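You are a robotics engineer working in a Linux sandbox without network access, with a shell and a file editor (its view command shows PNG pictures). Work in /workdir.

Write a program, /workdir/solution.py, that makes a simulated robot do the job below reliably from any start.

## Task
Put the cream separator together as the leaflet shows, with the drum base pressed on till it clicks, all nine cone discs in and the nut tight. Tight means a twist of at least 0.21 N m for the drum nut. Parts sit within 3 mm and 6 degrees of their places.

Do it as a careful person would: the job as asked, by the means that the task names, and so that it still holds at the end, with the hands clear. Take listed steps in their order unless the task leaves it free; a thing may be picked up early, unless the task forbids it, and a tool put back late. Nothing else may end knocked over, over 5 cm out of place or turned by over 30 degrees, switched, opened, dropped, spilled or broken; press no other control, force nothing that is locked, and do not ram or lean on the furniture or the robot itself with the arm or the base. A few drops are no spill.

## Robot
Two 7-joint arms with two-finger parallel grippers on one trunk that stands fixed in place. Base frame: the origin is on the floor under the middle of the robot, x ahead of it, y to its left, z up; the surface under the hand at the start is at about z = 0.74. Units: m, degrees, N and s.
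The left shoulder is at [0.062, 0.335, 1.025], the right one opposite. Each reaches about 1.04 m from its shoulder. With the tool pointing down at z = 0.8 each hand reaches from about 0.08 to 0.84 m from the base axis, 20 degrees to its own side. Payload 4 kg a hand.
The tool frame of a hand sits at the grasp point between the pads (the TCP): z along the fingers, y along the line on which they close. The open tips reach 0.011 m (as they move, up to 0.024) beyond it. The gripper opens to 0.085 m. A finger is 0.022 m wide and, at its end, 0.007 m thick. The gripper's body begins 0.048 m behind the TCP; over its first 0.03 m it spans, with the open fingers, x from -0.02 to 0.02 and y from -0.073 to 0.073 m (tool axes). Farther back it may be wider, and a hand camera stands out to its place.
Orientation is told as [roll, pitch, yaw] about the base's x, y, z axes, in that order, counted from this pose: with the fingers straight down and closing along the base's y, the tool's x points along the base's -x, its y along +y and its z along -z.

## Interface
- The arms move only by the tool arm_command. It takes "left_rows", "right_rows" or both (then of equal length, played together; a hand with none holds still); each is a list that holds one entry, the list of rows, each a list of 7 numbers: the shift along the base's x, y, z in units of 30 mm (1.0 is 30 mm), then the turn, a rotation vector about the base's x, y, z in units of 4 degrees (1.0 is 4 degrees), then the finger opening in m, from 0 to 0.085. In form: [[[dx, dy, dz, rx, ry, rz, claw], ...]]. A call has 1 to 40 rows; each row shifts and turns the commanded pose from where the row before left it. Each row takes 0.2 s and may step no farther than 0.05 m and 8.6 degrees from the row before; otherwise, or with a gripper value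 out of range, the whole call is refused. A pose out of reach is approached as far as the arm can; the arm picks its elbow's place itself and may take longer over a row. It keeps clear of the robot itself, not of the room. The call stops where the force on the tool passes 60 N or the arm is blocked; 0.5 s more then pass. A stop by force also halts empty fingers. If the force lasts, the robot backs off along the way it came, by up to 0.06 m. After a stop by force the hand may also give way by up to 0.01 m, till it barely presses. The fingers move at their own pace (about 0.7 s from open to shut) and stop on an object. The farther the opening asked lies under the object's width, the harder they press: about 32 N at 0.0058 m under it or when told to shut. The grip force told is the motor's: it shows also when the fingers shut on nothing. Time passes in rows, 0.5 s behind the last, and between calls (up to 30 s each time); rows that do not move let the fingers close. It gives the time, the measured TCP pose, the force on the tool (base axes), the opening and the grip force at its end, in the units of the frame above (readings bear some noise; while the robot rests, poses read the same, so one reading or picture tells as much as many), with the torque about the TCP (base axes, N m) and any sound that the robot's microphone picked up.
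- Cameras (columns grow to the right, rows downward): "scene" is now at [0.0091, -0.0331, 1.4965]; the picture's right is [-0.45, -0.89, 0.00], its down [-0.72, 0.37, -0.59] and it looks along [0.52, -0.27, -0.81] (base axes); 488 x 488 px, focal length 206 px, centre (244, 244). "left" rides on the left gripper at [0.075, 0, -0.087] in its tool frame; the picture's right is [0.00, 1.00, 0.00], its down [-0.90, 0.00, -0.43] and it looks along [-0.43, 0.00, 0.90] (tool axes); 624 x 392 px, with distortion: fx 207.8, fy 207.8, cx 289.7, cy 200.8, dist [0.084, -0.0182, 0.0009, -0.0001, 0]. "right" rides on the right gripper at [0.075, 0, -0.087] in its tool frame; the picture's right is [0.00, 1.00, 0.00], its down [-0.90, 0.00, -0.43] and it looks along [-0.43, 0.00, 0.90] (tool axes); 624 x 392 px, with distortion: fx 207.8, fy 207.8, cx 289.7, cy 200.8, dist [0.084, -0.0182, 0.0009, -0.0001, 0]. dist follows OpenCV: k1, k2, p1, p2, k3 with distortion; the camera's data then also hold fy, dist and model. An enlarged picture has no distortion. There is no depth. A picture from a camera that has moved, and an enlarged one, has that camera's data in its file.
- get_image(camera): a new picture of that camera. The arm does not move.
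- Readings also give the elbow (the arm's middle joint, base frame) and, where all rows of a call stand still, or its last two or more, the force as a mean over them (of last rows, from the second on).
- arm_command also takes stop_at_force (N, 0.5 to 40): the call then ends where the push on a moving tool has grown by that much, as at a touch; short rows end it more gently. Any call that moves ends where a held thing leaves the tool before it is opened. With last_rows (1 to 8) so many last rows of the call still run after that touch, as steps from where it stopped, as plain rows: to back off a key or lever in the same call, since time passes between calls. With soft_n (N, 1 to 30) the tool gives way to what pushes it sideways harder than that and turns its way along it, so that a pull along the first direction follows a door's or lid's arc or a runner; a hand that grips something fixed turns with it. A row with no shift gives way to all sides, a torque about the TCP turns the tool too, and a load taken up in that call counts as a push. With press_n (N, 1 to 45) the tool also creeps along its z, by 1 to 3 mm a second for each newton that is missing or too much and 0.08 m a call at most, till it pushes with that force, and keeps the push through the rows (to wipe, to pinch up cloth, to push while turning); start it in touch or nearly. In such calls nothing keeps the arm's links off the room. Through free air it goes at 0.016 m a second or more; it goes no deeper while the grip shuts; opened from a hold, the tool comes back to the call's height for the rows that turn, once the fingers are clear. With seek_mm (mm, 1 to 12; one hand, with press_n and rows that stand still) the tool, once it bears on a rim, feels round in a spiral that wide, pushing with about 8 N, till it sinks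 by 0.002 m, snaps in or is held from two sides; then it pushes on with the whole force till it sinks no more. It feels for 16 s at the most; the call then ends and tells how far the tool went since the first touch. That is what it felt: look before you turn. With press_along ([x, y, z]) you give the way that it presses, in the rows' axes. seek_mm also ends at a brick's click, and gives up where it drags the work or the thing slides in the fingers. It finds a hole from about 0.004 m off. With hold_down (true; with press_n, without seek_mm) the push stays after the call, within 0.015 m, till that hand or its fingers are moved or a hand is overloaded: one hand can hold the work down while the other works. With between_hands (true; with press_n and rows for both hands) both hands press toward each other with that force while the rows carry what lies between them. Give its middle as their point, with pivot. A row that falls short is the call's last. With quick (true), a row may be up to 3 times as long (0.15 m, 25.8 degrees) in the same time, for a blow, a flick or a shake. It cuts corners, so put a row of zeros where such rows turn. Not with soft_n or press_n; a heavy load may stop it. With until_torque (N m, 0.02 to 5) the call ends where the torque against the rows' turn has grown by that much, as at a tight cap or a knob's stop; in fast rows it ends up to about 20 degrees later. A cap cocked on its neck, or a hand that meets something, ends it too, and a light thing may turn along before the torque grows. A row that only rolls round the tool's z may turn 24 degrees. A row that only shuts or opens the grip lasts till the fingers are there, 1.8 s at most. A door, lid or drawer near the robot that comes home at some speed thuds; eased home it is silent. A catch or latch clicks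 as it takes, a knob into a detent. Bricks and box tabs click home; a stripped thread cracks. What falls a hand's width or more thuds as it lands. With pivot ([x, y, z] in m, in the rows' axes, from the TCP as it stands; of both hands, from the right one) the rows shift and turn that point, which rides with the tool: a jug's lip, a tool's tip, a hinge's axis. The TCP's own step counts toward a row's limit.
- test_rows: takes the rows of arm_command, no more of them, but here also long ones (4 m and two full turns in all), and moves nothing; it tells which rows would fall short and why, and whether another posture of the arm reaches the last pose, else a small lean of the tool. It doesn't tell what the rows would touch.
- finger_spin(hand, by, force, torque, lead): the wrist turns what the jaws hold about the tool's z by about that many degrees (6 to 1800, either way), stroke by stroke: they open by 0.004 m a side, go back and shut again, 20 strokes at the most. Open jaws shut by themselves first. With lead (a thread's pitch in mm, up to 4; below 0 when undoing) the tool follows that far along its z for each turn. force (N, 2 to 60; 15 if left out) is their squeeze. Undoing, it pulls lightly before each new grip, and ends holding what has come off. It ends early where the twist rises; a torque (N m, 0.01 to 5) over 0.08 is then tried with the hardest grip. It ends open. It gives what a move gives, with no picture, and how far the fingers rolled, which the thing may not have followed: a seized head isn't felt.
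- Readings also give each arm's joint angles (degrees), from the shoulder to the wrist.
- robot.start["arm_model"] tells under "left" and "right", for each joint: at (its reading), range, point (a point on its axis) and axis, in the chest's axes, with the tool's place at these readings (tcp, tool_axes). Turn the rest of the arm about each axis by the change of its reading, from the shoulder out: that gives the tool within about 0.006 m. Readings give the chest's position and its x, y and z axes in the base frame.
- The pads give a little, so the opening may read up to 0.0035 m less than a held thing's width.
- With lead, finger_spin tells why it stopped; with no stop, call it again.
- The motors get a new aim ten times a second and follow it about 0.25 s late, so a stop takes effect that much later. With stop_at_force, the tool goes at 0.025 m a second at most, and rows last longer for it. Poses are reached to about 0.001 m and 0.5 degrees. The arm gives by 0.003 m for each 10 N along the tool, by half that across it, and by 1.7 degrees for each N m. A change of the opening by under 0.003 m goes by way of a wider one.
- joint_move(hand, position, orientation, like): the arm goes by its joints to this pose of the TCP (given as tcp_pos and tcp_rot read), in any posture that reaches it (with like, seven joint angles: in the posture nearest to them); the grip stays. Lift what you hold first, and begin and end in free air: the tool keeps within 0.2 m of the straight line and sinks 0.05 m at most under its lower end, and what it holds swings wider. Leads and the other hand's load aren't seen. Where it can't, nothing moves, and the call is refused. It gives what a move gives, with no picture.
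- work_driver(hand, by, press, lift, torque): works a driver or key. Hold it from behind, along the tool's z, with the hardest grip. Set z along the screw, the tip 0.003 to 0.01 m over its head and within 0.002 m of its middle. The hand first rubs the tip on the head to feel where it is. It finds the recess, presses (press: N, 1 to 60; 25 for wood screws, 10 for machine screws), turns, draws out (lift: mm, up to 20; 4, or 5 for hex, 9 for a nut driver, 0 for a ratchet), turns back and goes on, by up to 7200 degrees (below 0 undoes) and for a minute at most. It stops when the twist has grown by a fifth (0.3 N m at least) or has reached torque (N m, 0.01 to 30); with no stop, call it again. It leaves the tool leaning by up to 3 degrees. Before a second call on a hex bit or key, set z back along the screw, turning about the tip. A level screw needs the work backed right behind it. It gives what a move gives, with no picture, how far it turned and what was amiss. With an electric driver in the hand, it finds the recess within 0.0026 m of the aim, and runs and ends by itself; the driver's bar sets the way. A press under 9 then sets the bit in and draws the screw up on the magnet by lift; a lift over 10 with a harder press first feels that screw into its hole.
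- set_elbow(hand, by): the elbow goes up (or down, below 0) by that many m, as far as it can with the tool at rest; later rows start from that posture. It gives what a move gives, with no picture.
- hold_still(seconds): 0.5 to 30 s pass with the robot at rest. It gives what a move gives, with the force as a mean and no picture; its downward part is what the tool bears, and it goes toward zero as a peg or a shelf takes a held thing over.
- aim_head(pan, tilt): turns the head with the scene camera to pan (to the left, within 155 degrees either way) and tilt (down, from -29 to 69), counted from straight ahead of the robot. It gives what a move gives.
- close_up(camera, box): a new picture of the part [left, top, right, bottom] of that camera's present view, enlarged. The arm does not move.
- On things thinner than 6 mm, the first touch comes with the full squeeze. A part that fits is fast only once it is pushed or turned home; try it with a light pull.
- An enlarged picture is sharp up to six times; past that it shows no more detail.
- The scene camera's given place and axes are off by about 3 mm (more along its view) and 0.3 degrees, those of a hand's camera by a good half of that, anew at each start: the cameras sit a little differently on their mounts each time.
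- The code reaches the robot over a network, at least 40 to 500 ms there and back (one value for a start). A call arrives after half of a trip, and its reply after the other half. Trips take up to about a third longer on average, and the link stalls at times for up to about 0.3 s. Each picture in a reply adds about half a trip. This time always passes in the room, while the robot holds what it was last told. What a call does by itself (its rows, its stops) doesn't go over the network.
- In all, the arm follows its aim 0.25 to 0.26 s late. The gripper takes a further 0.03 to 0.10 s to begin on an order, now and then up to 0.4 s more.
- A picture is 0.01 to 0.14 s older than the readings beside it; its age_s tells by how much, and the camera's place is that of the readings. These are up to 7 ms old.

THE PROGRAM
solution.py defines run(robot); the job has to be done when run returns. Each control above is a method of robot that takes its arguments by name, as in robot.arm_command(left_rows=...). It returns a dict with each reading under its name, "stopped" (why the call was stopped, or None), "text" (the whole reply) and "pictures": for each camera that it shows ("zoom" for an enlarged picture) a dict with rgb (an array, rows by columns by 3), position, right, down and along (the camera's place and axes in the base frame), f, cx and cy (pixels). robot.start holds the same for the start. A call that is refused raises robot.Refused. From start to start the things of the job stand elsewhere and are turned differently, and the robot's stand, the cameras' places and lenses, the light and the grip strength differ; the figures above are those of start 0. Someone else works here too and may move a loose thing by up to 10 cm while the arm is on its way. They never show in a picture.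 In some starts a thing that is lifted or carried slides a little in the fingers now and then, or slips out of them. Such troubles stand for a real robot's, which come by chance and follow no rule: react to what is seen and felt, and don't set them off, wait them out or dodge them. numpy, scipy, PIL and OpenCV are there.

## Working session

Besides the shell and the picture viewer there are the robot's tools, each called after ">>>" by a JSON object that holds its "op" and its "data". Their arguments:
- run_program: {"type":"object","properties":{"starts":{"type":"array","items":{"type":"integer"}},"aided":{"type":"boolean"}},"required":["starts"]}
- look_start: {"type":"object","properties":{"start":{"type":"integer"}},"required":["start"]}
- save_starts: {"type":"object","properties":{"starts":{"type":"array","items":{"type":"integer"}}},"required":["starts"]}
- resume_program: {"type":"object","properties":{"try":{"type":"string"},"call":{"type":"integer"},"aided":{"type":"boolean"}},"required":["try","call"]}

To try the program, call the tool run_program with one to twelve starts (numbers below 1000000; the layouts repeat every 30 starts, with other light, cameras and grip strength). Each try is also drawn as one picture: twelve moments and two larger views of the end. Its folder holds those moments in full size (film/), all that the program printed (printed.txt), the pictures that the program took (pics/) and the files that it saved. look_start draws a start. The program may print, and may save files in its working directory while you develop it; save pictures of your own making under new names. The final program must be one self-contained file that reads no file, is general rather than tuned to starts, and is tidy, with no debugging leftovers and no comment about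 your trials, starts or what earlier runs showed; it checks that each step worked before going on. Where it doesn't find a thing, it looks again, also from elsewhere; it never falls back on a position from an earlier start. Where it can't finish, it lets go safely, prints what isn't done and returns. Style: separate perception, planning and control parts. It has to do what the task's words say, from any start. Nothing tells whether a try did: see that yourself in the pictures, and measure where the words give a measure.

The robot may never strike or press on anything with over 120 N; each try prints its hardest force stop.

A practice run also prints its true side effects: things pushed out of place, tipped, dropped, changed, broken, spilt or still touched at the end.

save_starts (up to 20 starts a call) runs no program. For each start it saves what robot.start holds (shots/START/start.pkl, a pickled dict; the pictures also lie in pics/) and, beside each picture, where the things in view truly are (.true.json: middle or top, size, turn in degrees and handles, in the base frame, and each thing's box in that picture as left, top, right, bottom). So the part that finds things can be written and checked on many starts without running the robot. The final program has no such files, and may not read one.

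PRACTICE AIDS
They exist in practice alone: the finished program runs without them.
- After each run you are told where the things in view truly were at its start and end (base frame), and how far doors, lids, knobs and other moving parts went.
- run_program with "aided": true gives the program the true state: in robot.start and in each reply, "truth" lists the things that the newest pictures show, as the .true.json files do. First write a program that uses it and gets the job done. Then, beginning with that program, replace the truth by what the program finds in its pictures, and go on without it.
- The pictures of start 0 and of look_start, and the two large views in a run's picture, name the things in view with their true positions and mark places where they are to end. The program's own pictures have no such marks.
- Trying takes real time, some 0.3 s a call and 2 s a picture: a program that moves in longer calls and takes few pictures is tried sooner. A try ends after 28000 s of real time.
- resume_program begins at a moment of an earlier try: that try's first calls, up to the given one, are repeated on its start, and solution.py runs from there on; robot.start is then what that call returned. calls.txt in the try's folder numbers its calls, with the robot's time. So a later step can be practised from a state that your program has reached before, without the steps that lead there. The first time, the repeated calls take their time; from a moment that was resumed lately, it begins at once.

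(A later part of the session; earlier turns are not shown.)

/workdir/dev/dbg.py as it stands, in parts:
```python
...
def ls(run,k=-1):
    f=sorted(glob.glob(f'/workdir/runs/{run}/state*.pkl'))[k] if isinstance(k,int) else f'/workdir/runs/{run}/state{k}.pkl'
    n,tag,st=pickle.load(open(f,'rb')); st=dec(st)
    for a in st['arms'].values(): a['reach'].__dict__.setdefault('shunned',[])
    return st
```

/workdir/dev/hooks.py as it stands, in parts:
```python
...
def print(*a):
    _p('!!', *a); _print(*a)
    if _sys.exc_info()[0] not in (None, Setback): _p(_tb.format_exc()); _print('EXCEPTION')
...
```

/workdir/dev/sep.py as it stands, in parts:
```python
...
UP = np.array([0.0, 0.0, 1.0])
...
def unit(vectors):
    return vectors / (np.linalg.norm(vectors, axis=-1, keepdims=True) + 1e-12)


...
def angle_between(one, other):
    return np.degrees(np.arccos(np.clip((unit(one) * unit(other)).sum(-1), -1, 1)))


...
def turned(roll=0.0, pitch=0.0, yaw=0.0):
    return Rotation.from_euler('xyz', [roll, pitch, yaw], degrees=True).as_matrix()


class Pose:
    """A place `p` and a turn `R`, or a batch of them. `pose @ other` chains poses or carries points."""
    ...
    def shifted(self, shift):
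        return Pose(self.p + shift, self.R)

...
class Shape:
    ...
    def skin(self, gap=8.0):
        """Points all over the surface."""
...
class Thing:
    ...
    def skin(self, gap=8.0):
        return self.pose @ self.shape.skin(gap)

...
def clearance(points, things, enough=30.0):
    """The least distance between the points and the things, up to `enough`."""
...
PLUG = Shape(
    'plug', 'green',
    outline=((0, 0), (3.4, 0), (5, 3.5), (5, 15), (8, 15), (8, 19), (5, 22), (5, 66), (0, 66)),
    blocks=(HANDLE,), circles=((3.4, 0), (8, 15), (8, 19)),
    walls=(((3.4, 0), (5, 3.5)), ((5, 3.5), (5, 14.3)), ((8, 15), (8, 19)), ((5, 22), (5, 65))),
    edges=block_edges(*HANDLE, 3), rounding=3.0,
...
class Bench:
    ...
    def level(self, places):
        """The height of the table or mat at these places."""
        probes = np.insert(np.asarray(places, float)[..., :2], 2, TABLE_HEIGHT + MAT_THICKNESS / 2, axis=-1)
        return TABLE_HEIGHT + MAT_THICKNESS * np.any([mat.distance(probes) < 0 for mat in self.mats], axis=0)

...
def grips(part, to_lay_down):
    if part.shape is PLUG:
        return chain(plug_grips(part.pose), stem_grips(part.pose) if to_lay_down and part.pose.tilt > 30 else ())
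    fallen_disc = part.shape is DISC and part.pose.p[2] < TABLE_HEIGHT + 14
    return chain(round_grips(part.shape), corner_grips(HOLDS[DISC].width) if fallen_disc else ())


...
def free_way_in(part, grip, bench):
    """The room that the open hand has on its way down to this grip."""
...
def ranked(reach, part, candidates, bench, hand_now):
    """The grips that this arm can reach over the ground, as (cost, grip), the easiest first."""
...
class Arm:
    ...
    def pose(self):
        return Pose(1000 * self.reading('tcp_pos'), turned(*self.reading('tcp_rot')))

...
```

```bash
cd /workdir/runs; for s in 150 151 153 155 158 160 161 162 164 166 168 169; do echo "== $s: $(grep '^## placed' 028_start$s/log.txt | sed 's/## placed [a-z ]*//; s/ t0.0//; s/) [a-z]*/)/' | tr '\n' ' ')"; grep '^!! DROP' 028_start$s/log.txt; done; sed -n '/DROP plug/,$p' 028_start168/log.txt | grep -v 'make_out\|locate_on_stack \[' | cut -c1-175 | head -120
```

```text
== 150: (-0.1,-0.7,102.8 h-52.5) (0.3,-0.1,128.9 h50.1) (-0.3,-0.5,155.0 h0.0) (-0.4,-0.7,165.4 h0.0) (-0.2,-0.5,181.6 h-0.0) (-0.7,-0.4,191.6 h-0.1) 
!! DROP plug row 20 of 25 (489.4,-339.6,1014.6 t0.0 h79.9)
== 151: (-0.4,0.1,103.3 h-50.7) (-0.3,-0.9,128.8 h49.6) (0.1,-0.4,155.1 h-0.0) (-0.1,-0.2,165.1 h-0.0) (-0.0,-0.4,181.7 h-0.0) (0.7,-0.2,191.2 h0.4) 
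!! DROP plug row 20 of 25 (502.5,-125.9,1012.1 t14.9 h-47.8)
== 153: (0.2,-0.3,102.9 h-49.9) (0.1,0.6,129.0 h49.9) (0.4,0.1,155.2 h0.0) (-0.9,-1.3,165.1 h0.0) (0.5,-0.6,181.8 h0.0) 
!! DROP plug row 20 of 26 (605.5,-362.7,1014.8 t0.0 h74.4)
== 155: (0.3,0.4,102.9 h-50.9) (1.1,-1.1,129.2 h50.2) (2.0,0.1,154.8 h0.0) (1.5,-0.3,165.4 h-0.0) (0.7,-0.4,181.9 h-0.0) (-0.1,-1.4,191.8 h-0.6) 
!! DROP plug row 20 of 26 (565.3,-294.7,1014.9 t0.0 h178.3)
== 158: (-0.7,0.1,103.0 h-49.9) (-0.5,0.1,128.9 h50.5) (-0.2,-0.5,155.2 h0.0) (-0.5,0.2,165.4 h0.0) (0.4,0.2,181.9 h0.0) (0.4,0.6,191.2 h-0.2) 
!! DROP plug row 34 of 39 (583.2,-281.9,1014.9 t0.0 h1.7)
== 160: (0.3,0.5,102.8 h-50.4) (-0.3,0.7,129.0 h52.1) (-0.0,-0.2,155.2 h0.0) (-0.3,-0.1,165.5 h-0.0) (0.3,0.6,181.9 h0.0) (1.5,2.4,191.1 h-0.2) 
!! DROP plug row 20 of 50 (553.4,-140.4,1037.1 t60.0 h-71.8)
== 161: (-0.6,-0.4,102.7 h-50.0) (-0.3,-0.1,128.7 h49.9) (-0.8,-0.4,154.7 h0.0) (-0.2,-0.4,165.2 h0.0) (-0.6,0.2,181.7 h0.0) (-1.3,-0.1,191.4 h-0.2) 
== 162: (-0.1,0.4,102.5 h-49.1) (-0.1,0.3,128.6 h49.7) (0.2,-0.2,154.6 h0.0) (0.4,-0.4,165.6 h-0.0) (0.3,0.3,181.6 h-0.0) (-0.6,-0.1,191.0 h-0.3) 
== 164: (-0.4,-0.2,102.7 h-50.3) (-0.7,-0.1,128.8 h50.9) (1.1,-0.4,155.0 h-0.0) (0.1,0.6,165.2 h-0.0) (-0.7,0.6,181.8 h0.0) (-0.7,0.9,191.4 h0.0) 
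!! DROP plug row 20 of 25 (470.9,-340.2,1014.8 t0.0 h58.2)
== 166: (-0.6,-0.2,103.1 h-49.9) (0.7,-0.8,129.2 h49.7) (0.4,-1.3,155.3 h0.0) (0.8,-1.2,165.6 h0.0) (-0.4,-0.1,182.1 h0.0) (0.7,-1.0,191.7 h-0.5) 
!! DROP plug row 20 of 26 (515.1,-180.7,1015.1 t26.2 h0.8)
== 168: (-0.3,-0.6,102.9 h-47.7) (0.8,0.0,128.8 h50.2) (-0.2,-0.7,155.3 h0.0) (0.4,-0.4,165.3 h0.0) (-1.2,0.4,181.7 h0.0) 
!! DROP plug row 20 of 25 (511.3,-334.2,1014.7 t0.0 h78.4)
== 169: (0.4,-0.1,103.2 h-50.2) (-1.0,-0.5,129.1 h49.4) (-0.2,-0.2,155.1 h-0.0) (-0.3,0.2,165.2 h-0.0) (-0.6,0.2,181.9 h0.0) (-0.7,0.8,191.0 h0.2) 
!! DROP plug row 20 of 25 (511.3,-334.2,1014.7 t0.0 h78.4)
145 394s >pick_up>insert>stage>travel  r [ 497.8 -311.  1090.8] [   0   75 -102] F [ 0.   0.1 -0.2] w39.3 q [-59  97 -37  70 114]  
!! Setback: the plug left the fingers.
146 395s et_clear>set_fingers>command  r [ 497.8 -311.3 1090.8] [   0   75 -102] F [0.5 0.3 0. ] w43.5 q [-59  97 -37  70 114]  
== checkpoint 146 plug
147 397s on_stack>set_fingers>command  r [ 497.8 -311.3 1090.8] [   0   75 -102] F [0.3 0.6 1. ] w85.0 q [-59  97 -37  70 114]  
149 400s ee>travel>travel>raise_elbow set_elbow r [ 497.7 -311.  1091.2] [   0   75 -102] F [-0.1 -0.2 -0.3] w85.0 q [-12  98 -59  92 133] {'by': 0.06675307452921016} 
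150 405s avel>travel>go_round>command  r [ 495.1 -300.6 1108.5] [   0    0 -105] F [-0.6  0.7  0.5] w85.0 q [-8 75  3 88 69]  
152 414s avel>travel>go_round>command  r [ 614.3 -333.5 1109.1] [ 0  0 45] F [-0.9  0.1  0.3] w85.0 q [  32   46  -19  101 -124]  
153 416s avel>travel>go_round>command  r [ 612.7 -332.3 1074.1] [ 0  0 45] F [-0.7 -0.2  1. ] w85.0 q [  32   54  -18   94 -123]  
155 421s avel>travel>go_round>command  r [ 374.1 -302.5 1073.6] [  0   0 120] F [-0.7  0.4 -0.3] w85.0 q [ 18 101   0  78 -65]  
157 427s avel>travel>go_round>command  r [ 503.4 -131.  1148.8] [  0   0 165] F [ 0.  -0.5 -1. ] w85.0 q [ 11  56  -4 100 -36]  
159 434s avel>travel>go_round>command  r [ 486.5 -296.  1187.8] [  0 -15  60] F [-0.8 -0.3 -0.1] w85.0 q [  30   71  -20   94 -110]  
161 444s avel>travel>go_round>command  r [ 620.1 -371.6 1158.6] [   0   15 -106] F [ 0.5 -0.4 -0.1] w85.0 q [ -5  35 -12 106  80]  
162 445s avel>travel>go_round>command  r [ 621.2 -371.5 1134.6] [   0   15 -105] F [ 0.4 -0.3 -0.2] w85.0 q [ -6  42 -12 101  83]  
164 479s avel>travel>go_round>command  r [ 511.  -302.2 1048.2] [   0    0 -105] F [0.1 0.2 0.2] w85.0 q [-5 81  2 79 70]  
   fit measure [165] plug (543.2,-243.0,945.9 t93.7 h-7.6) step [ 0.1 -0.7 -2.5 -0.9  0.3 -0.3] m0.82 s0.84
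166 494s avel>travel>go_round>command  r [ 524.5 -266.2 1048.5] [  0 -19  53] F [0.  0.2 0.6] w70.4 q [  34   93  -27   67 -109]  
167 495s avel>travel>go_round>command  r [ 524.6 -267.3 1036.8] [  0 -19  53] F [-0.4  0.2 -0.1] w70.4 q [  33   95  -28   65 -108]  
   fit measure [168] plug (543.8,-241.6,947.2 t95.3 h5.1) step [ 0.6  1.4  1.3  1.7 -0.4  0.4] m0.87 s0.86
169 498s ere>take>grasp>glide>command  r [ 525.6 -266.3 1022.3] [  0 -20  53] F [ 0.1  0.5 -0.2] w21.3 q [  33   98  -30   62 -105]  
170 502s here>take>grasp>feel>command  r [ 526.  -266.1  966.2] [  0 -20  53] F [0.2 0.2 0. ] w21.3 q [ 31 104 -35  54 -98] {'stop_at_force': 5.0} 
171 503s ke>grasp>set_fingers>command  r [ 526.  -265.8  966.6] [  0 -20  53] F [ 0.5  0.2 -0.3] w16.0 q [ 31 104 -35  54 -99]  
172 512s avel>travel>go_round>command  r [ 504.5 -450.6  932.9] [  6 -18 178] F [0.5 0.4 0. ] w16.0 q [12 76  2 82 12]  
173 515s avel>travel>go_round>command  r [ 506.5 -456.   822. ] [  6 -18 178] F [ 1.2 -0.5  0. ] w16.0 q [13 83  0 67 12]  
   fit measure_load [174] plug (477.9,-458.6,801.9 t92.7 h160.1) step [ 0.5 -0.1  0.5  0.9 -0.1 -0.7] m0.91 s0.80
175 516s where>put_down>glide>command  r [ 505.8 -455.3  821.4] [  7 -18 179] F [ 0.3 -0.8  0.4] w16.0 q [13 83  1 67 12]  
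176 518s >put_down>lower>feel>command  r [ 506.2 -453.7  800. ] [  7 -18 179] F [-0.1 -0.4  0.2] w7.0 q [12 84  1 64 12] {'stop_at_force': 4.0} stopped in row 5 (right hand): 
!! Setback: the plug left the fingers.
177 519s et_clear>set_fingers>command  r [ 506.2 -453.8  800.2] [  7 -18 179] F [-0.1  0.5  0.2] w11.3 q [12 84  1 64 12]  
178 521s get_clear>rise>glide>command  r [ 506.2 -453.3  833.6] [  7 -18 179] F [-0.7  0.5  0. ] w11.3 q [13 83  1 68 12]  
== checkpoint 178 plug
179 526s avel>travel>go_round>command  r [ 534.3 -457.2 1021.5] [   0    0 -180] F [ 0.1  0.1 -0.2] w85.3 q [11 77 -5 77 19]  
181 536s avel>travel>go_round>command  r [ 628.6 -359.7  855.3] [  0   0 120] F [ 0.5 -0.5 -0.1] w85.3 q [ 21  76 -17  62 -44]  
183 540s avel>travel>go_round>command  r [ 568.1 -587.2  855.5] [   0    0 -150] F [-0.3  0.1 -0.5] w85.3 q [-2 75  2 60 56]  
185 548s avel>travel>go_round>command  r [ 552.1 -454.2  844.2] [   0  -18 -162] F [0.1 0.5 0.1] w70.2 q [ 5 72  5 75 26]  
   fit measure [186] plug (479.1,-476.5,757.0 t92.8 h-156.2) step [-0.  -0.2 -0.  -0.1  0.   0.1] m0.89 s0.81
187 551s tch>take>grasp>glide>command  r [ 551.4 -454.3  828. ] [   0  -18 -162] F [-0.3  0.5 -0.4] w43.0 q [ 5 72  5 73 26]  
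188 554s etch>take>grasp>feel>command  r [ 550.4 -452.8  777.5] [   0  -18 -162] F [-0.5  0.   0.2] w43.0 q [ 5 74  5 67 25] {'stop_at_force': 5.0} 
189 555s ch>take>grasp>settle>command  r [ 551.6 -453.1  777.7] [   0  -18 -162] F [-0.5  0.3 -0.5] w43.0 q [ 5 74  5 67 25]  
190 556s ch>take>grasp>settle>command  r [ 551.2 -453.6  777.5] [   0  -18 -163] F [-0.7 -0.5 -0.3] w43.0 q [ 5 74  5 67 25]  
191 557s ch>take>grasp>settle>command  r [ 552.3 -453.8  777.7] [   0  -18 -163] F [-0.6  0.7  0.7] w43.0 q [ 5 74  5 67 25]  
192 559s etch>take>grasp>feel>command  r [ 552.7 -453.8  772.3] [   0  -18 -163] F [ 0.1  0.4 -0.5] w43.0 q [ 5 74  5 67 25] {'stop_at_force': 2.5} stopped in row 5 (right han
193 561s ke>grasp>set_fingers>command  r [ 552.8 -454.3  773.5] [   0  -18 -163] F [0.6 1.2 2.9] w33.9 q [ 5 74  5 67 25]  
194 564s avel>travel>go_round>command  r [ 552.4 -453.8  842.4] [   0  -18 -163] F [-0.4  0.4 -0.1] w25.8 q [ 5 71  5 75 26]  stopped in row 8 (right hand): the held thing lef
!! Setback: the plug left the fingers.
195 566s et_clear>set_fingers>command  r [ 552.4 -453.8  842.2] [   0  -18 -163] F [-0.2 -0.9 -0.2] w29.7 q [ 5 71  5 75 26]  
== checkpoint 195 plug
196 570s avel>travel>go_round>command  r [ 531.9 -459.8 1023. ] [   0    0 -165] F [-0.1 -0.3  0.1] w85.3 q [ 3 78 -1 77 31]  
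198 579s avel>travel>go_round>command  r [ 406.3 -465.7  906.5] [   0    0 -105] F [ 0.7 -0.6 -0.8] w85.3 q [ -7 112   3  49  93]  
200 586s avel>travel>go_round>command  r [ 422.9 -526.7  906.5] [  0   0 135] F [0.2 0.2 0.1] w85.3 q [ 21 106 -11  52  -5]  
202 594s avel>travel>go_round>command  r [ 588.  -671.7  955. ] [  0 -15  30] F [ 1.2  0.8 -0.4] w85.3 q [ 39  61 -43  80 -91]  
203 596s ee>travel>travel>raise_elbow set_elbow r [ 588.  -671.7  955.2] [  0 -15  30] F [ 0.5 -0.2 -0.1] w85.3 q [ 26  61 -33  76 -96] {'by': 0.017456362976248783} 
205 602s avel>travel>go_round>command  r [ 656.6 -524.1  856.7] [ 0  0 45] F [-0.1 -0.8 -0.7] w85.3 q [  27   59  -23   71 -104]  
207 612s avel>travel>go_round>command  r [ 654.9 -530.   856.2] [   0    0 -105] F [ 0.4  0.5 -0.1] w85.3 q [-20  58  17  70  84]  
208 613s avel>travel>go_round>command  r [ 654.9 -529.9  857.5] [   0    0 -105] F [-0.2 -0.6  0. ] w85.3 q [-20  58  17  70  84]  
210 621s avel>travel>go_round>command  r [ 556.  -453.4  845.7] [   2  -20 -162] F [-0.1 -0.6 -0.3] w69.8 q [-2 69 12 78 21]  
   fit measure [211] plug (483.6,-478.4,757.0 t92.6 h-166.1) step [-0.3  0.1 -3.4  2.7 -1.3 -0.6] m0.88 s0.85
212 624s tch>take>grasp>glide>command  r [ 556.4 -455.1  829.4] [   0  -18 -162] F [ 0.6 -0.1  0.4] w43.3 q [-3 71 11 75 22]  
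213 627s etch>take>grasp>feel>command  r [ 556.4 -455.5  776.3] [   0  -18 -162] F [-0.2 -0.4 -0.2] w43.3 q [-3 72 11 69 21] {'stop_at_force': 5.0} 
214 629s etch>take>grasp>feel>command  r [ 555.9 -455.7  772.3] [   0  -18 -162] F [-0.3 -0.2  1.1] w43.3 q [-3 73 11 68 21] {'stop_at_force': 2.5} stopped in row 6 (right han
215 631s ke>grasp>set_fingers>command  r [ 555.8 -456.   773.6] [   0  -18 -162] F [0.3 0.1 2.3] w34.0 q [-3 73 11 68 22]  
216 639s avel>travel>go_round>command  r [ 538.7 -409.8  842.2] [   2   71 -103] F [ 0.   0.3 -0.9] w26.5 q [-62  83  -2  63 111]  stopped in row 34 (right hand): the held thi
!! Setback: the plug left the fingers.
217 640s et_clear>set_fingers>command  r [ 538.6 -409.8  842.4] [   2   71 -103] F [-0.9  0.2  1. ] w30.3 q [-62  83  -2  63 111]  
218 645s get_clear>rise>glide>command  r [ 538.5 -410.3 1039.5] [   2   71 -103] F [ 0.4 -0.2 -0.8] w30.3 q [-71  81 -12  72  98]  
== checkpoint 218 plug
219 648s ee>travel>travel>raise_elbow set_elbow r [ 538.4 -410.2 1039.6] [   2   71 -103] F [-0.7  0.2 -1.3] w30.3 q [-10  82 -54  95 131] {'by': 0.12437194228366025} 
220 653s avel>travel>go_round>command  r [ 542.4 -377.5 1021.1] [  0   0 -90] F [ 0.5  0.5 -0.3] w84.6 q [ 1 78  0 76 96]  
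222 664s avel>travel>go_round>command  r [ 607.7 -587.7 1021.8] [  0 -14  44] F [-0.4 -0.1 -0.9] w84.6 q [ 46  56 -44  91 -86]  
223 667s avel>travel>go_round>command  r [ 611.1 -601.4  955.8] [  0 -15  30] F [ 0.1 -0.2 -1. ] w84.6 q [ 47  67 -47  78 -93]  
224 669s ee>travel>travel>raise_elbow set_elbow r [ 611.3 -601.9  956.3] [  0 -15  30] F [ 1.1 -0.6 -0.5] w84.6 q [  27   67  -33   72 -100] {'by': 0.02655166818511134} 
226 676s avel>travel>go_round>command  r [ 641.8 -447.5  844.4] [ 0  0 30] F [-0.8 -0.9  0.3] w84.6 q [  30   70  -26   65 -122]  
228 685s avel>travel>go_round>command  r [ 638.5 -451.5  844.2] [   0    0 -120] F [-1.1  0.1  0.4] w84.6 q [-21  69  18  63  60]  
230 692s avel>travel>go_round>command  r [ 497.7 -437.1  825. ] [   0   30 -120] F [ 0.6  0.2 -0.7] w84.6 q [-45 107   3  35  86]  
231 694s ee>travel>travel>raise_elbow set_elbow r [ 497.6 -437.1  824.8] [   0   30 -120] F [-0.3  0.5 -0.2] w84.6 q [-15 108 -32  40 118] {'by': 0.04544564344928108} 
   fit measure [232] plug (510.4,-404.2,751.9 t95.7 h-119.5) step [-0.5  0.4 -2.8 -0.5 -2.  -0.2] m0.93 s0.91
233 708s avel>travel>go_round>command  r [ 512.1 -413.3 1032.8] [  0   4 129] F [ 0.5 -0.3  0.3] w0.1 q [  5  86   1  72 -42]  
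234 710s avel>travel>go_round>command  r [ 515. -409. 1032.] [  0   0 111] F [-0.1 -0.1 -0.7] w0.1 q [  8  82  -3  76 -56]  
235 719s tch>shove>touch>feel>command  r [ 515.4 -409.1  836.1] [  0   0 111] F [ 0.   0.8 -0.4] w0.1 q [  7 101  -6  45 -54] {'stop_at_force': 4.0} 
236 722s tch>shove>touch>feel>command  r [ 514.2 -409.7  787.5] [  0   0 111] F [-0.6  0.6  0.6] w0.1 q [  7 103  -7  38 -53] {'stop_at_force': 4.0} 
237 723s tch>shove>touch>feel>command  r [ 514.1 -409.2  782.2] [  0   0 111] F [0.3 0.  0.1] w0.1 q [  7 103  -7  37 -53] {'stop_at_force': 2.5} stopped in row 6 (right hand)
238 728s _up>fetch>shove>feel>command  r [ 526.4 -441.   778.8] [  0   0 111] F [ 0.3 -0.1  0.4] w0.1 q [  6  99  -7  39 -49] {'stop_at_force': 8.0} 
!! Setback: no grip would take the plug.
239 729s et_clear>set_fingers>command  r [ 526.5 -440.8  778.9] [  0   0 111] F [-0.3 -0.6  0.3] w3.8 q [  6  99  -7  39 -49]  
240 731s get_clear>rise>glide>command  r [ 526.3 -440.1  829.3] [  0   0 111] F [ 0.7  0.7 -0.3] w3.8 q [  7  98  -6  46 -50]  
== checkpoint 240 plug
241 736s avel>travel>go_round>command  r [ 538.4 -386.6 1022.7] [  0   0 105] F [ 0.4 -1.  -0.2] w85.3 q [ 10  79  -4  76 -65]  
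243 746s avel>travel>go_round>command  r [ 641.1 -451.2  844.1] [ 0  0 30] F [-0.4  0.4 -0.8] w85.3 q [  23   70  -20   64 -125]  
245 755s avel>travel>go_round>command  r [ 638.3 -454.4  845.1] [   0    0 -120] F [0.  0.1 0.1] w85.3 q [-27  69  24  65  56]  
246 756s avel>travel>go_round>command  r [ 638.3 -454.3  845.3] [   0    0 -120] F [1.  1.  0.4] w85.3 q [-27  69  24  65  57]  
248 763s avel>travel>go_round>command  r [ 496.2 -438.   825.3] [   0   30 -120] F [ 0.6  0.5 -1.1] w85.3 q [-49 107   9  35  81]  
249 766s ee>travel>travel>raise_elbow set_elbow r [ 496.6 -437.7  825.5] [   0   30 -120] F [-0.2  1.1  0. ] w85.3 q [-16 108 -33  40 119] {'by': 0.05607141302233185} 
   fit measure [250] plug (510.4,-404.3,752.2 t95.7 h-120.5) step [-0.1  0.3 -2.4 -0.2 -1.6 -0.2] m0.94 s0.91
251 778s avel>travel>go_round>command  r [ 512.6 -412.2 1031.6] [  0   4 129] F [ 0.2 -0.4 -0.6] w0.2 q [  5  86   1  72 -42]  
252 781s avel>travel>go_round>command  r [ 514.5 -409.1 1032.5] [  0   0 111] F [0.5 0.2 0.4] w0.2 q [  8  82  -3  76 -57]  
253 790s tch>shove>touch>feel>command  r [ 514.2 -409.7  836.5] [  0   0 111] F [0.1 0.7 0.6] w0.2 q [  7 101  -6  45 -54] {'stop_at_force': 4.0} 
254 792s tch>shove>touch>feel>command  r [ 514.3 -408.8  787.2] [  0   0 111] F [ 0.  -1.   0.5] w0.2 q [  6 103  -7  38 -53] {'stop_at_force': 4.0} 
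255 794s tch>shove>touch>feel>command  r [ 515.3 -409.5  782.2] [  0   0 111] F [-0.1  0.5  0.4] w0.2 q [  6 103  -7  37 -53] {'stop_at_force': 2.5} stopped in row 6 (right ha
256 798s _up>fetch>shove>feel>command  r [ 526.8 -440.2  778.8] [  0   0 111] F [-0.5 -0.3 -0.7] w0.2 q [  6  99  -7  38 -50] {'stop_at_force': 8.0} 
!! Setback: no grip would take the plug.
257 800s et_clear>set_fingers>command  r [ 526.7 -439.9  778.7] [  0   0 111] F [ 0.2 -0.3 -0.5] w4.2 q [  6  99  -7  38 -50]  
258 802s get_clear>rise>glide>command  r [ 526.6 -438.6  830.3] [  0   0 111] F [-0.4 -0.2  1. ] w4.2 q [  7  98  -6  46 -51]  
== checkpoint 258 plug
259 806s avel>travel>go_round>command  r [ 537.7 -385.5 1022.7] [  0   0 105] F [ 0.4 -0.1  0. ] w85.3 q [ 10  80  -4  76 -64]  
261 814s avel>travel>go_round>command  r [ 649.3 -283.4  852. ] [  0 -15 120] F [ 0.9 -0.5  1. ] w85.3 q [  2  58 -15  76 -53]  
263 821s avel>travel>go_round>command  r [ 556.1 -501.   833.1] [   0   15 -150] F [0.3 0.1 0.3] w85.3 q [-26  97   8  36  48]  
265 828s avel>travel>go_round>command  r [ 481.6 -425.1  825.1] [   0   30 -135] F [ 0.   0.3 -1. ] w85.3 q [-47 119   6  19  70]  
266 831s ee>travel>travel>raise_elbow set_elbow r [ 481.6 -425.   825.3] [   0   30 -135] F [-0.2  0.2  0. ] w85.3 q [-15 120 -48  28 121] {'by': 0.04622548029537052} 
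   fit measure [267] plug (510.3,-404.3,752.2 t95.8 h-128.5) step [-0.1 -0.1 -2.4  0.4 -0.8 -0. ] m0.91 s0.91
268 844s avel>travel>go_round>command  r [ 512.4 -411.  1032.3] [  0   2 118] F [-0.1 -0.3 -0.9] w0.1 q [  5  83   0  75 -52]  
269 846s avel>travel>go_round>command  r [ 513.2 -409.  1032.6] [  0   0 111] F [-0.3  0.1 -0.5] w0.1 q [  7  82  -2  76 -57]  
270 855s tch>shove>touch>feel>command  r [ 513.6 -408.8  836.8] [  0   0 111] F [-0.1  0.8 -0.5] w0.1 q [  6 101  -5  44 -55] {'stop_at_force': 4.0} 
271 858s tch>shove>touch>feel>command  r [ 513.7 -409.3  787. ] [  0   0 111] F [-0.2  0.5 -0.2] w0.1 q [  6 103  -6  37 -54] {'stop_at_force': 4.0} 
272 860s tch>shove>touch>feel>command  r [ 513.8 -409.7  782.4] [  0   0 111] F [ 1.  -0.1  0.4] w0.1 q [  5 103  -6  37 -54] {'stop_at_force': 2.5} stopped in row 6 (right ha
273 864s _up>fetch>shove>feel>command  r [ 525.1 -439.9  778.1] [  0   0 111] F [-0.1 -0.4  0.8] w0.1 q [  5 100  -6  38 -51] {'stop_at_force': 8.0} 
!! Setback: no grip would take the plug.
 !! GAVE UP plug
Traceback (most recent call last):
  File "solution.py", line 2678, in run
```

```bash
cd /workdir/runs; sed -n '/DROP plug/,$p' 028_start153/log.txt | grep -v 'make_out\|locate_on_stack \[' | cut -c1-185 | head -60; echo;  sed -n '/DROP plug/,$p' 028_start166/log.txt | grep -v 'make_out\|locate_on_stack \[\|go_round' | cut -c1-185 | head -70
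```

```text
!! DROP plug row 20 of 26 (605.5,-362.7,1014.8 t0.0 h74.4)
151 457s >pick_up>insert>stage>travel  r [ 601.4 -338.1 1091.1] [   1   75 -104] F [-0.5 -1.1  0.1] w38.8 q [-57  78 -34  71 106]  heard: thud
!! Setback: the plug left the fingers.
152 458s et_clear>set_fingers>command  r [ 601.4 -338.3 1091. ] [   1   75 -104] F [ 1.4 -0.5  0.8] w42.8 q [-57  78 -34  71 106]  
== checkpoint 152 plug
153 459s on_stack>set_fingers>command  r [ 601.4 -338.3 1091.1] [   1   75 -104] F [ 0.5  0.  -1. ] w85.4 q [-57  78 -34  71 106]  
155 462s ee>travel>travel>raise_elbow set_elbow r [ 601.3 -338.5 1091.1] [   1   75 -104] F [-0.5  0.2 -0.5] w85.4 q [-18  79 -59  88 122] {'by': 0.06562415268326709} 
156 468s avel>travel>go_round>command  r [ 590.4 -298.3 1108.2] [   0    0 -136] F [-0.6  1.1  0.5] w85.4 q [ 3 52 -2 96 42]  
158 473s avel>travel>go_round>command  r [ 551.5 -395.4 1074.7] [  0   0 -45] F [0.3 0.8 0.1] w85.4 q [-16  68   7  87 137]  
160 483s avel>travel>go_round>command  r [ 525.6 -196.  1073.7] [ 0  0 75] F [-0.1  0.  -0.2] w85.4 q [  31   72  -12   86 -110]  
161 485s avel>travel>go_round>command  r [ 523.9 -184.5 1074.7] [ 0  0 60] F [-0.9  0.4 -0.8] w85.4 q [  34   71  -14   87 -126]  
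163 497s avel>travel>go_round>command  r [ 485.1 -332.5 1147.4] [   0    0 -101] F [-0.6 -0.2  0.3] w85.4 q [ 0 70  0 95 80]  
164 499s avel>travel>go_round>command  r [ 481.4 -351.2 1147.9] [  0   0 -75] F [ 0.3 -0.6  0.2] w85.4 q [ -3  70   1  95 107]  
166 507s avel>travel>go_round>command  r [ 553.5 -266.6 1179.5] [  0  15 165] F [0.2 0.2 0.5] w85.4 q [ 14  66   2  85 -22]  
168 512s avel>travel>go_round>command  r [ 469.4 -312.9 1153.4] [  0 -15 105] F [ 0.1 -0.1  0.8] w85.4 q [ 24  70 -20 102 -62]  
170 518s avel>travel>go_round>command  r [ 612.  -293.7 1022.6] [  0   0 105] F [-0.2  0.2  0.5] w85.4 q [ 27  63 -15  84 -68]  
172 526s avel>travel>go_round>command  r [ 725.  -404.7 1020. ] [ 0  0 61] F [0.2 0.  0.3] w85.4 q [  33    2  -33  114 -112]  right hand out of reach, approached as far as the arm can:
173 530s avel>travel>go_round>command  r [ 607.1 -300.  1023.2] [  0   0 103] F [-0.1 -0.6  0.4] w85.4 q [ 35  64 -20  85 -67]  
!! Setback: the right arm did not get there: out of reach.
174 531s get_clear>rise>glide>command  r [ 605.8 -300.1 1024.6] [  0   0 102] F [-0.7 -1.  -1. ] w85.4 q [ 35  64 -20  85 -67]  
== checkpoint 174 plug
175 540s avel>travel>go_round>command  r [ 535.8 -421.5  829.9] [   0   30 -135] F [-1.4  0.5  0.4] w85.4 q [ -1 111 -53  36 119]  
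176 542s avel>travel>go_round>command  r [ 536.7 -421.3  827. ] [   0   30 -135] F [ 0.   0.2 -0.2] w85.4 q [ -1 111 -54  36 119]  
   fit measure [177] plug (563.1,-337.5,747.1 t87.0 h-76.5) step [ 0.5 -0.4 -4.4 -2.3 -0.7  0.1] m0.71 s0.86
178 554s avel>travel>go_round>command  r [ 595.1 -412.9 1035.6] [  0   7 112] F [-0.5 -0.5 -0.3] w0.0 q [ 34  69 -13  79 -50]  
179 557s avel>travel>go_round>command  r [ 608.8 -410.8 1038.3] [ 0  0 80] F [ 0.2 -0.6 -0.1] w0.0 q [ 39  60 -22  89 -77]  
180 566s tch>shove>touch>feel>command  r [ 608.8 -412.   838.3] [ 0  0 80] F [0.4 0.7 0.3] w0.0 q [ 35  81 -29  60 -70] {'stop_at_force': 4.0} 
181 568s tch>shove>touch>feel>command  r [ 609.2 -411.3  787.5] [ 0  0 80] F [-1.2  0.1 -0.1] w0.0 q [ 33  83 -31  54 -68] {'stop_at_force': 4.0} 
182 571s tch>shove>touch>feel>command  r [ 610.  -411.1  775.2] [ 0  0 80] F [ 0.4 -0.5  0.2] w0.0 q [ 32  83 -32  53 -68] {'stop_at_force': 2.5} 
!! Setback: the fingers did not feel the plug.
183 572s et_clear>set_fingers>command  r [ 610.  -411.2  775.3] [ 0  0 80] F [ 0.2 -0.1  0.1] w4.2 q [ 32  83 -32  53 -68]  
184 578s get_clear>rise>glide>command  r [ 610.2 -410.7 1037.6] [ 0  0 80] F [-0.1 -0.9  0. ] w4.2 q [ 38  60 -22  89 -78]  
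== checkpoint 184 plug
185 580s avel>travel>go_round>command  r [ 588.9 -377.3 1021.8] [ 0  0 75] F [ 0.4  0.2 -0.7] w85.3 q [ 41  69 -22  84 -84]  
187 586s avel>travel>go_round>command  r [ 725.  -400.2 1019.3] [ 0  0 61] F [-0.3  0.6  0.3] w85.3 q [  36    2  -35  114 -112]  right hand out of reach, approached as far as the arm c
188 589s avel>travel>go_round>command  r [ 600.9 -379.8 1022.6] [ 0  0 74] F [1.  0.1 0.1] w85.3 q [ 40  66 -23  85 -85]  
!! Setback: the right arm did not get there: out of reach.
189 590s get_clear>rise>glide>command  r [ 601.8 -380.3 1024.2] [ 0  0 74] F [ 0.1 -0.1 -0.4] w85.3 q [ 40  65 -23  86 -85]  
== checkpoint 189 plug
190 599s avel>travel>go_round>command  r [ 537.8 -417.2  949.4] [   0   30 -135] F [ 0.7 -0.6  0.4] w85.3 q [  6 104 -41  51 100]  
191 602s avel>travel>go_round>command  r [ 540.5 -416.5  826.6] [   0   30 -135] F [-0.4 -0.3 -0.3] w85.3 q [ -2 111 -53  35 118]  
   fit measure [192] plug (560.6,-336.0,747.9 t89.7 h-127.3) step [ 0.3 -0.8 -4.1 -7.3  5.2 -0.1] m0.89 s0.83
193 614s avel>travel>go_round>command  r [ 600.2 -406.5 1038.1] [  0   6 111] F [ 0.8 -0.3  0. ] w0.0 q [ 35  67 -13  81 -51]  
194 617s avel>travel>go_round>command  r [ 615.3 -403.4 1037.9] [ 0  0 79] F [-0.9  0.3 -0.1] w0.0 q [ 39  59 -23  90 -78]  
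195 623s tch>shove>touch>feel>command  r [ 614.5 -404.7  908.3] [ 0  0 79] F [-0.5 -1.   2.5] w0.0 q [ 36  75 -26  70 -74] {'stop_at_force': 4.0} stopped in row 28 (right hand): TOUCH; 
196 624s tch>shove>touch>feel>command  r [ 614.8 -405.2  907.9] [ 0  0 79] F [-0.4  0.2  1.5] w0.0 q [ 36  75 -26  70 -74] {'stop_at_force': 2.5} stopped in row 3 (right hand): TOUCH; 
197 628s _up>fetch>shove>feel>command  r [ 608.1 -434.9  901.2] [ 0  0 79] F [-0.3  1.1  0.7] w0.0 q [ 36  76 -26  69 -71] {'stop_at_force': 8.0} 
!! Setback: no grip would take the plug.
198 630s et_clear>set_fingers>command  r [ 608.  -434.9  901.2] [ 0  0 79] F [-0.4  0.2  0.1] w3.8 q [ 36  76 -26  69 -71]  
199 632s get_clear>rise>glide>command  r [ 607.8 -434.9  945.3] [ 0  0 79] F [ 1.   0.3 -0.8] w3.8 q [ 36  72 -24  75 -73]  
== checkpoint 199 plug
200 635s avel>travel>go_round>command  r [ 589.9 -373.2 1022.7] [ 0  0 75] F [-0.3 -0.5  0.4] w85.2 q [ 38  68 -21  84 -85]  
202 641s avel>travel>go_round>command  r [ 725.2 -397.8 1021.2] [ 0  0 61] F [ 0.1 -0.2  0. ] w85.2 q [  34    2  -34  114 -112]  right hand out of reach, approached as far as the arm c
203 644s avel>travel>go_round>command  r [ 594.3 -378.3 1024.1] [ 0  0 74] F [-0.5  0.6  0.4] w85.2 q [ 39  67 -22  85 -85]  
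!! Setback: the right arm did not get there: out of reach.
== checkpoint 203 plug
204 653s avel>travel>go_round>command  r [ 539.7 -415.1  948.3] [   0   30 -135] F [-0.7  0.3  0.4] w85.2 q [  4 104 -40  51  99]  
205 655s avel>travel>go_round>command  r [ 540.2 -415.8  824.4] [   0   30 -135] F [ 0.4 -0.7 -0.3] w85.2 q [ -3 111 -53  35 118]  
   fit measure [206] plug (560.4,-336.0,747.0 t91.8 h-138.0) step [ 0.  -0.4 -6.1 -4.9  5.2  0.6] m0.85 s0.83
207 668s avel>travel>go_round>command  r [ 598.8 -407.2 1034.2] [  0   7 111] F [ 0.2  0.3 -0.8] w0.2 q [ 33  68 -12  80 -52]  

!! DROP plug row 20 of 26 (515.1,-180.7,1015.1 t26.2 h0.8)
136 405s st>mount>insert>stage>travel  r [ 534.1 -181.4 1098.3] [  0 -33   0] F [0.6 0.2 0.4] w38.9 q [-11 101  21  45 143]  
!! Setback: the plug left the fingers.
137 406s et_clear>set_fingers>command  r [ 533.9 -181.2 1097.8] [  0 -33   1] F [ 0.8 -0.6 -0.1] w42.8 q [-11 101  21  45 143]  
== checkpoint 137 plug
138 407s on_stack>set_fingers>command  r [ 533.9 -181.2 1097.8] [  0 -33   0] F [ 0.1  0.1 -0.1] w85.0 q [-11 101  21  45 143]  
161 522s ee>travel>travel>raise_elbow set_elbow r [ 664.6 -311.4  930.7] [  0 -15  45] F [-0.6 -0.3  1. ] w85.0 q [  28   76  -34   62 -111] {'by': 0.018882144833519306} 
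!! Setback: the plug is not to be seen.
== checkpoint 177 plug
178 600s on_stack>set_fingers>command  r [ 446.1 -631.9 1158.7] [  0   0 -69] F [-0.1 -0.3  0.4] w85.0 q [-19  52   8 102 143]  
   fit measure [193] plug (501.1,-167.2,951.6 t90.9 h117.6) step [-0.5  0.1 -0.3  0.5  0.7 -0.1] m0.60 s0.82
194 684s tch>take>grasp>glide>command  r [ 574.3 -184.2 1025.1] [ -1 -16 167] F [-0.3 -0.2 -0.6] w45.9 q [ -6  46  -4 103 -28]  
195 687s etch>take>grasp>feel>command  r [ 574.  -187.   969.8] [ -1 -16 167] F [ 0.   0.3 -0.1] w45.9 q [ -6  55  -4  94 -26] {'stop_at_force': 5.0} 
196 688s ke>grasp>set_fingers>command  r [ 574.1 -187.   970. ] [ -1 -16 167] F [0.2 0.3 0. ] w25.9 q [ -6  55  -4  94 -26]  
197 689s ke>grasp>set_fingers>command  r [ 574.1 -187.   970. ] [ -1 -16 167] F [-0.8 -0.1 -0.1] w46.1 q [ -6  55  -4  94 -26]  
!! Setback: the fingers missed the plug.
198 690s et_clear>set_fingers>command  r [ 574.1 -187.   970. ] [ -1 -16 167] F [ 0.9 -0.5  0.1] w49.9 q [ -6  55  -4  94 -26]  
199 693s get_clear>rise>glide>command  r [ 573.9 -185.5 1037.2] [ -1 -16 167] F [ 0.8 -0.3  0. ] w49.9 q [ -6  45  -4 105 -28]  
== checkpoint 199 plug
202 705s up>travel>travel>raise_elbow set_elbow r [ 574.7 -185.2 1040.3] [  1  16 -13] F [ 0.  -0.4 -0.4] w69.8 q [-25  43   8 106 145] {'by': 0.021761604557860664} 
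   fit measure [203] plug (501.1,-167.3,950.8 t93.1 h142.4) step [ 0.  -0.1 -0.8  0.8  2.1  0. ] m0.66 s0.88
   fit measure [205] plug (501.5,-167.4,951.1 t89.5 h50.1) step [ 0.4 -0.1  0.3 -1.2 -3.4  0.2] m0.67 s0.92
   fit measure [207] plug (501.2,-167.2,951.8 t93.1 h-173.2) step [-0.3  0.3  0.8 -1.3  4.  -0.6] m0.70 s0.89
   fit measure [209] plug (501.6,-167.6,951.9 t90.0 h-105.2) step [ 0.4 -0.4  0.  -0.4 -3.1  0.5] m0.61 s0.84
210 722s ere>take>grasp>glide>command  r [ 570.1 -183.9 1025.7] [ -1   0 -14] F [ 0.3 -0.5  0.3] w46.2 q [-25  66  14  84 140]  
211 725s here>take>grasp>feel>command  r [ 570.9 -184.5  970.1] [ -1   0 -14] F [-0.2  0.6 -0.1] w46.2 q [-25  73  16  74 138] {'stop_at_force': 5.0} 
212 726s ke>grasp>set_fingers>command  r [ 571.  -184.4  970.4] [ -1   0 -14] F [ 0.3  0.3 -0.3] w26.2 q [-25  73  16  74 139]  
213 727s ke>grasp>set_fingers>command  r [ 571.  -184.4  970.4] [ -1   0 -14] F [-0.6  0.2 -0.8] w45.9 q [-25  73  16  74 139]  
!! Setback: the fingers missed the plug.
214 728s et_clear>set_fingers>command  r [ 571.  -184.4  970.4] [ -1   0 -14] F [-0.6 -0.5  0.6] w49.8 q [-25  73  16  74 139]  
215 731s get_clear>rise>glide>command  r [ 571.9 -184.1 1035.6] [ -1   0 -14] F [-0.1  0.9  0.1] w49.8 q [-25  64  15  85 140]  
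== checkpoint 215 plug
   fit measure [217] plug (499.0,-168.1,950.2 t92.0 h-155.8) step [-2.6 -0.6 -1.7 -0.1  2.   3.9] m0.60 s0.86
   fit measure [219] plug (501.3,-168.3,951.6 t91.0 h-132.0) step [ 2.3 -0.2  1.4 -0.4 -0.9 -0.3] m0.69 s0.80
   fit measure [221] plug (500.5,-168.2,950.4 t89.8 h-97.1) step [-0.8  0.1 -1.1 -1.6 -0.9 -0.1] m0.69 s0.87
222 750s ere>take>grasp>glide>command  r [ 566.5 -177.3 1023.7] [  3  15 171] F [-0.5 -0.1  0.1] w46.0 q [ 17  84   3  62 -30]  
223 753s here>take>grasp>feel>command  r [ 566.2 -178.5  972.8] [  3  15 171] F [0.7 0.2 0.2] w46.0 q [ 17  90   4  54 -31] {'stop_at_force': 5.0} 
224 754s ke>grasp>set_fingers>command  r [ 566.4 -178.7  973. ] [  3  15 171] F [-0.4 -0.5  1. ] w26.0 q [ 17  90   4  54 -31]  
225 756s ke>grasp>set_fingers>command  r [ 566.4 -178.7  973. ] [  3  15 171] F [-0.6  0.4  0.6] w46.2 q [ 17  90   4  54 -31]  
!! Setback: the fingers missed the plug.
226 757s et_clear>set_fingers>command  r [ 566.4 -178.7  973. ] [  3  15 171] F [0.2 0.1 0.1] w49.9 q [ 17  90   4  54 -31]  
227 759s get_clear>rise>glide>command  r [ 566.2 -179.7 1036.3] [  3  15 171] F [0.1 0.5 0.9] w49.9 q [ 17  82   4  64 -30]  
== checkpoint 227 plug
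   fit measure [229] plug (500.4,-169.3,951.9 t91.7 h-123.7) step [-0.1 -1.   1.4  0.1  1.8  3.4] m0.67 s0.85
   fit measure [231] plug (499.2,-169.3,950.1 t89.6 h-90.1) step [-1.2  0.  -1.8 -0.4 -2.   0.3] m0.65 s0.86
232 775s ere>take>grasp>glide>command  r [ 517.8 -171.8 1027.2] [  0 -14 173] F [ 0.4 -0.1 -0.1] w21.8 q [ 14  63 -12  96 -17]  
233 778s here>take>grasp>feel>command  r [ 518.9 -171.2  972.2] [  0 -15 174] F [-0.3 -0.7  0. ] w21.8 q [ 13  69 -12  88 -15] {'stop_at_force': 5.0} 
234 780s ke>grasp>set_fingers>command  r [ 519.  -171.3  972.7] [  0 -14 174] F [ 0.   0.3 -0.1] w15.5 q [ 13  69 -12  88 -15]  
   fit measure_load [236] plug (500.1,-351.7,803.6 t94.1 h175.2) step [ 0.4  1.2  0.9  0.5  1.6 -1.3] m0.60 s0.80
   fit measure_load [236] plug (500.4,-351.7,803.8 t93.9 h127.9) step [ 0.7  1.2  1.1  5.   1.3 -1.6] m0.61 s0.81
237 788s where>put_down>glide>command  r [ 520.2 -355.5  824.3] [  -3  -16 -178] F [-0.3 -0.7 -0.1] w15.5 q [ 13  83 -11  69  15]  
238 790s >put_down>lower>feel>command  r [ 519.8 -356.6  801.1] [  -3  -16 -178] F [-0.1  0.3 -0.5] w15.5 q [ 13  84 -11  66  15] {'stop_at_force': 4.0} 
239 791s ut_down>lower>settle>command  r [ 520.1 -356.7  801.2] [  -3  -16 -178] F [0.3 0.  0.4] w15.5 q [ 13  84 -11  66  15]  
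240 792s ut_down>lower>settle>command  r [ 520.6 -355.5  801.5] [  -3  -16 -178] F [-0.9  0.9  0.1] w15.5 q [ 13  84 -11  65  15]  
241 796s >put_down>lower>feel>command  r [ 521.2 -354.2  776.7] [  -3  -16 -178] F [ 0.4 -0.3  1.3] w15.5 q [ 13  85 -12  62  15] {'stop_at_force': 4.0} stopped in row 12 (right hand): 
242 797s e>let_go>set_fingers>command  r [ 521.2 -354.2  776.7] [  -3  -16 -178] F [-0.5  0.7  0.1] w42.7 q [ 13  85 -12  62  15]  
243 799s n>release>rise>glide>command  r [ 520.8 -354.8  831.1] [  -3  -16 -178] F [-0.4  0.9 -0.1] w42.7 q [ 13  83 -10  69  14]  
   fit measure [245] plug (505.0,-355.5,758.0 t92.2 h-147.1) step [ 3.8 -2.9  2.5 -1.6 -0.1 -6.2] m0.60 s0.86
246 806s new>take>grasp>glide>command  r [ 580.  -363.2  829.9] [  2 -17 173] F [-0.4  0.7  0.3] w43.1 q [ 16  66 -11  79   4]  
247 809s anew>take>grasp>feel>command  r [ 579.8 -363.2  777.4] [  2 -17 173] F [0.6 1.1 0.5] w43.1 q [ 15  68 -11  73   5] {'stop_at_force': 5.0} 
248 810s ew>take>grasp>settle>command  r [ 580.4 -363.5  778.1] [  2 -17 173] F [ 0.3  0.3 -0.7] w43.1 q [ 15  68 -11  74   5]  
249 811s ew>take>grasp>settle>command  r [ 580.4 -363.5  778. ] [  2 -17 173] F [-0.1  0.3 -0.1] w43.1 q [ 15  68 -11  74   5]  
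250 812s ew>take>grasp>settle>command  r [ 580.4 -363.5  778. ] [  2 -17 173] F [-0.3  0.   0.6] w43.1 q [ 15  68 -11  74   5]  
251 814s anew>take>grasp>feel>command  r [ 581.5 -363.4  772.8] [  2 -17 173] F [ 0.  -0.3  0.2] w43.1 q [ 15  67 -12  73   5] {'stop_at_force': 2.5} stopped in row 5 (right hand): TOUC
252 816s ke>grasp>set_fingers>command  r [ 581.2 -363.5  774.2] [  2 -17 173] F [ 1.1 -0.2  2.4] w34.0 q [ 15  68 -11  73   5]  
   fit measure_load [255] plug (554.5,-180.5,1013.5 t0.5 h-58.5) step [ 0.8 -0.3 -2.6  0.6  0.1  0.7] m0.93 s0.72
   fit follow_stack [255] bowl (553.5,-180.7,922.1 t0.0 h-179.2) step [ 0.3 -0.5 -0.1  0.   0.   0. ] m0.50 s0.36
   fit follow_stack [257] bowl (553.5,-180.4,922.0 t0.0 h-179.2) step [ 0.3 -0.1 -0.1  0.   0.  -0. ] m0.98 s0.63
   fit measure_load [259] plug (552.4,-181.9,1014.4 t0.6 h-43.8) step [ 0.5 -0.4 -1.2  0.6  0.4  0.5] m0.92 s0.76
260 846s p>insert>stage>glide>command  r [ 537.5 -164.9 1094.2] [  2  76 136] F [-0.2  0.4  0. ] w34.0 q [  62  100   46   57 -113]  
```

```bash
cd /workdir/runs; for f in 0[12]*/log.txt; do awk -v f=$f '/^!! DROP/{d=1;next} /^!! Setback: .* left the fingers/{if(!d){s=$0; sub(/.*Setback: the /,"",s); sub(/ left.*/,"",s); print s}; d=0}' $f; done | sort | uniq -c | sort -rn; echo carries; cat 0[12]*/log.txt | grep '^## placed' | sed 's/## placed //; s/ (.*//' | sort | uniq -c; cd ../dev; cat > t35.py <<'EOF'
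"""Plugs lying near the housing: how many have a grip for laying elsewhere?"""
from dbg import *
import sep, time, warnings; warnings.simplefilter('ignore')
def cases(run,n,seed=0):
    st=[x for x in (ls(run,k) for k in range(-1,-9,-1)) if x['bench'].to_mount==(PLUG,)][-1]; b=st['bench']; b.loose=[]; rng=np.random.default_rng(seed); c=b.stack[0].pose.p; k=0
    while k<n:
        a=rng.uniform(0,360); r=rng.uniform(72,135); R=turned(yaw=rng.uniform(0,360))@turned(pitch=92.7)
        if np.cos(np.radians(a+90))<-0.3: continue
        p=Pose(c+turned(yaw=a)@(r,0,0)-R@(0,0,41),R); part=Thing(PLUG,p); S=part.skin(); part.pose=p.shifted((b.level(S)-S[:,2]).max()*UP)
        if clearance(part.skin(),b.stack)<0: continue
        k+=1; yield st,b,part,r,a
if __name__=='__main__':
  for run in sys.argv[1:]:
    for st,b,part,r,a in cases(run,30):
        A=st['arms']; ok=[]
        for s in ('right','left'):
            G=ranked(A[s]['reach'],part,grips(part,True),b,A[s]['aim']); ok.append(sum(free_way_in(part,g,b)>1.5 for _,g in G))
        out=unit((part.middle-b.stack[0].pose.p)*(1,1,0))
        print(f'r{r:.0f} a{a:.0f} handle-out {angle_between(part.pose.axis,out):.0f} gap {clearance(part.skin(),b.stack):.0f}',ok,flush=True)
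EOF
time python3 t35.py 027_start120
```

```text
     23 cone disc
      7 plug
      4 bowl
      2 milk spout
      2 float chamber
      1 drum nut
      1 cream spout
carries
     55 bowl
    423 cone disc
     57 cream spout
     51 drum base
     45 drum hood
     41 drum nut
     55 float
     56 float chamber
     58 milk spout
     47 plug
     50 sealing ring
     46 top disc
r123 a6 handle-out 37 gap 24 [np.int64(24), np.int64(0)]
r118 a218 handle-out 23 gap 13 [np.int64(2), np.int64(0)]
r123 a337 handle-out 24 gap 18 [np.int64(22), 0]
r115 a353 handle-out 119 gap 17 [np.int64(4), 0]
r128 a175 handle-out 161 gap 12 [np.int64(10), np.int64(18)]
r93 a214 handle-out 73 gap 14 [np.int64(0), np.int64(0)]
r86 a320 handle-out 96 gap 2 [np.int64(0), 0]
r87 a287 handle-out 92 gap 5 [np.int64(0), 0]
r101 a342 handle-out 69 gap 19 [np.int64(3), np.int64(0)]
r105 a179 handle-out 104 gap 15 [np.int64(0), np.int64(0)]
r79 a336 handle-out 73 gap 0 [np.int64(0), np.int64(0)]
r133 a334 handle-out 31 gap 30 [np.int64(31), 0]
r134 a311 handle-out 34 gap 30 [np.int64(36), 0]
r130 a289 handle-out 167 gap 18 [np.int64(30), np.int64(0)]
r118 a15 handle-out 153 gap 5 [np.int64(16), 0]
r117 a10 handle-out 5 gap 9 [np.int64(16), np.int64(0)]
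r104 a273 handle-out 61 gap 21 [np.int64(2), 0]
r86 a320 handle-out 85 gap 8 [np.int64(0), 0]
r125 a214 handle-out 161 gap 12 [np.int64(3), np.int64(3)]
r134 a176 handle-out 103 gap 30 [np.int64(0), np.int64(4)]
r92 a358 handle-out 67 gap 10 [np.int64(0), np.int64(0)]
r123 a317 handle-out 76 gap 30 [np.int64(10), 0]
r130 a345 handle-out 75 gap 30 [np.int64(15), 0]
r88 a310 handle-out 101 gap 2 [np.int64(0), 0]
r117 a241 handle-out 177 gap 8 [np.int64(9), np.int64(0)]
r109 a352 handle-out 123 gap 9 [np.int64(5), np.int64(0)]
r110 a208 handle-out 138 gap 1 [np.int64(2), np.int64(6)]
r130 a276 handle-out 130 gap 24 [np.int64(22), 0]
r104 a166 handle-out 118 gap 6 [np.int64(0), np.int64(0)]
r103 a291 handle-out 65 gap 20 [np.int64(0), 0]
real	2m6.080s
user	2m4.987s
sys	0m0.181s
```

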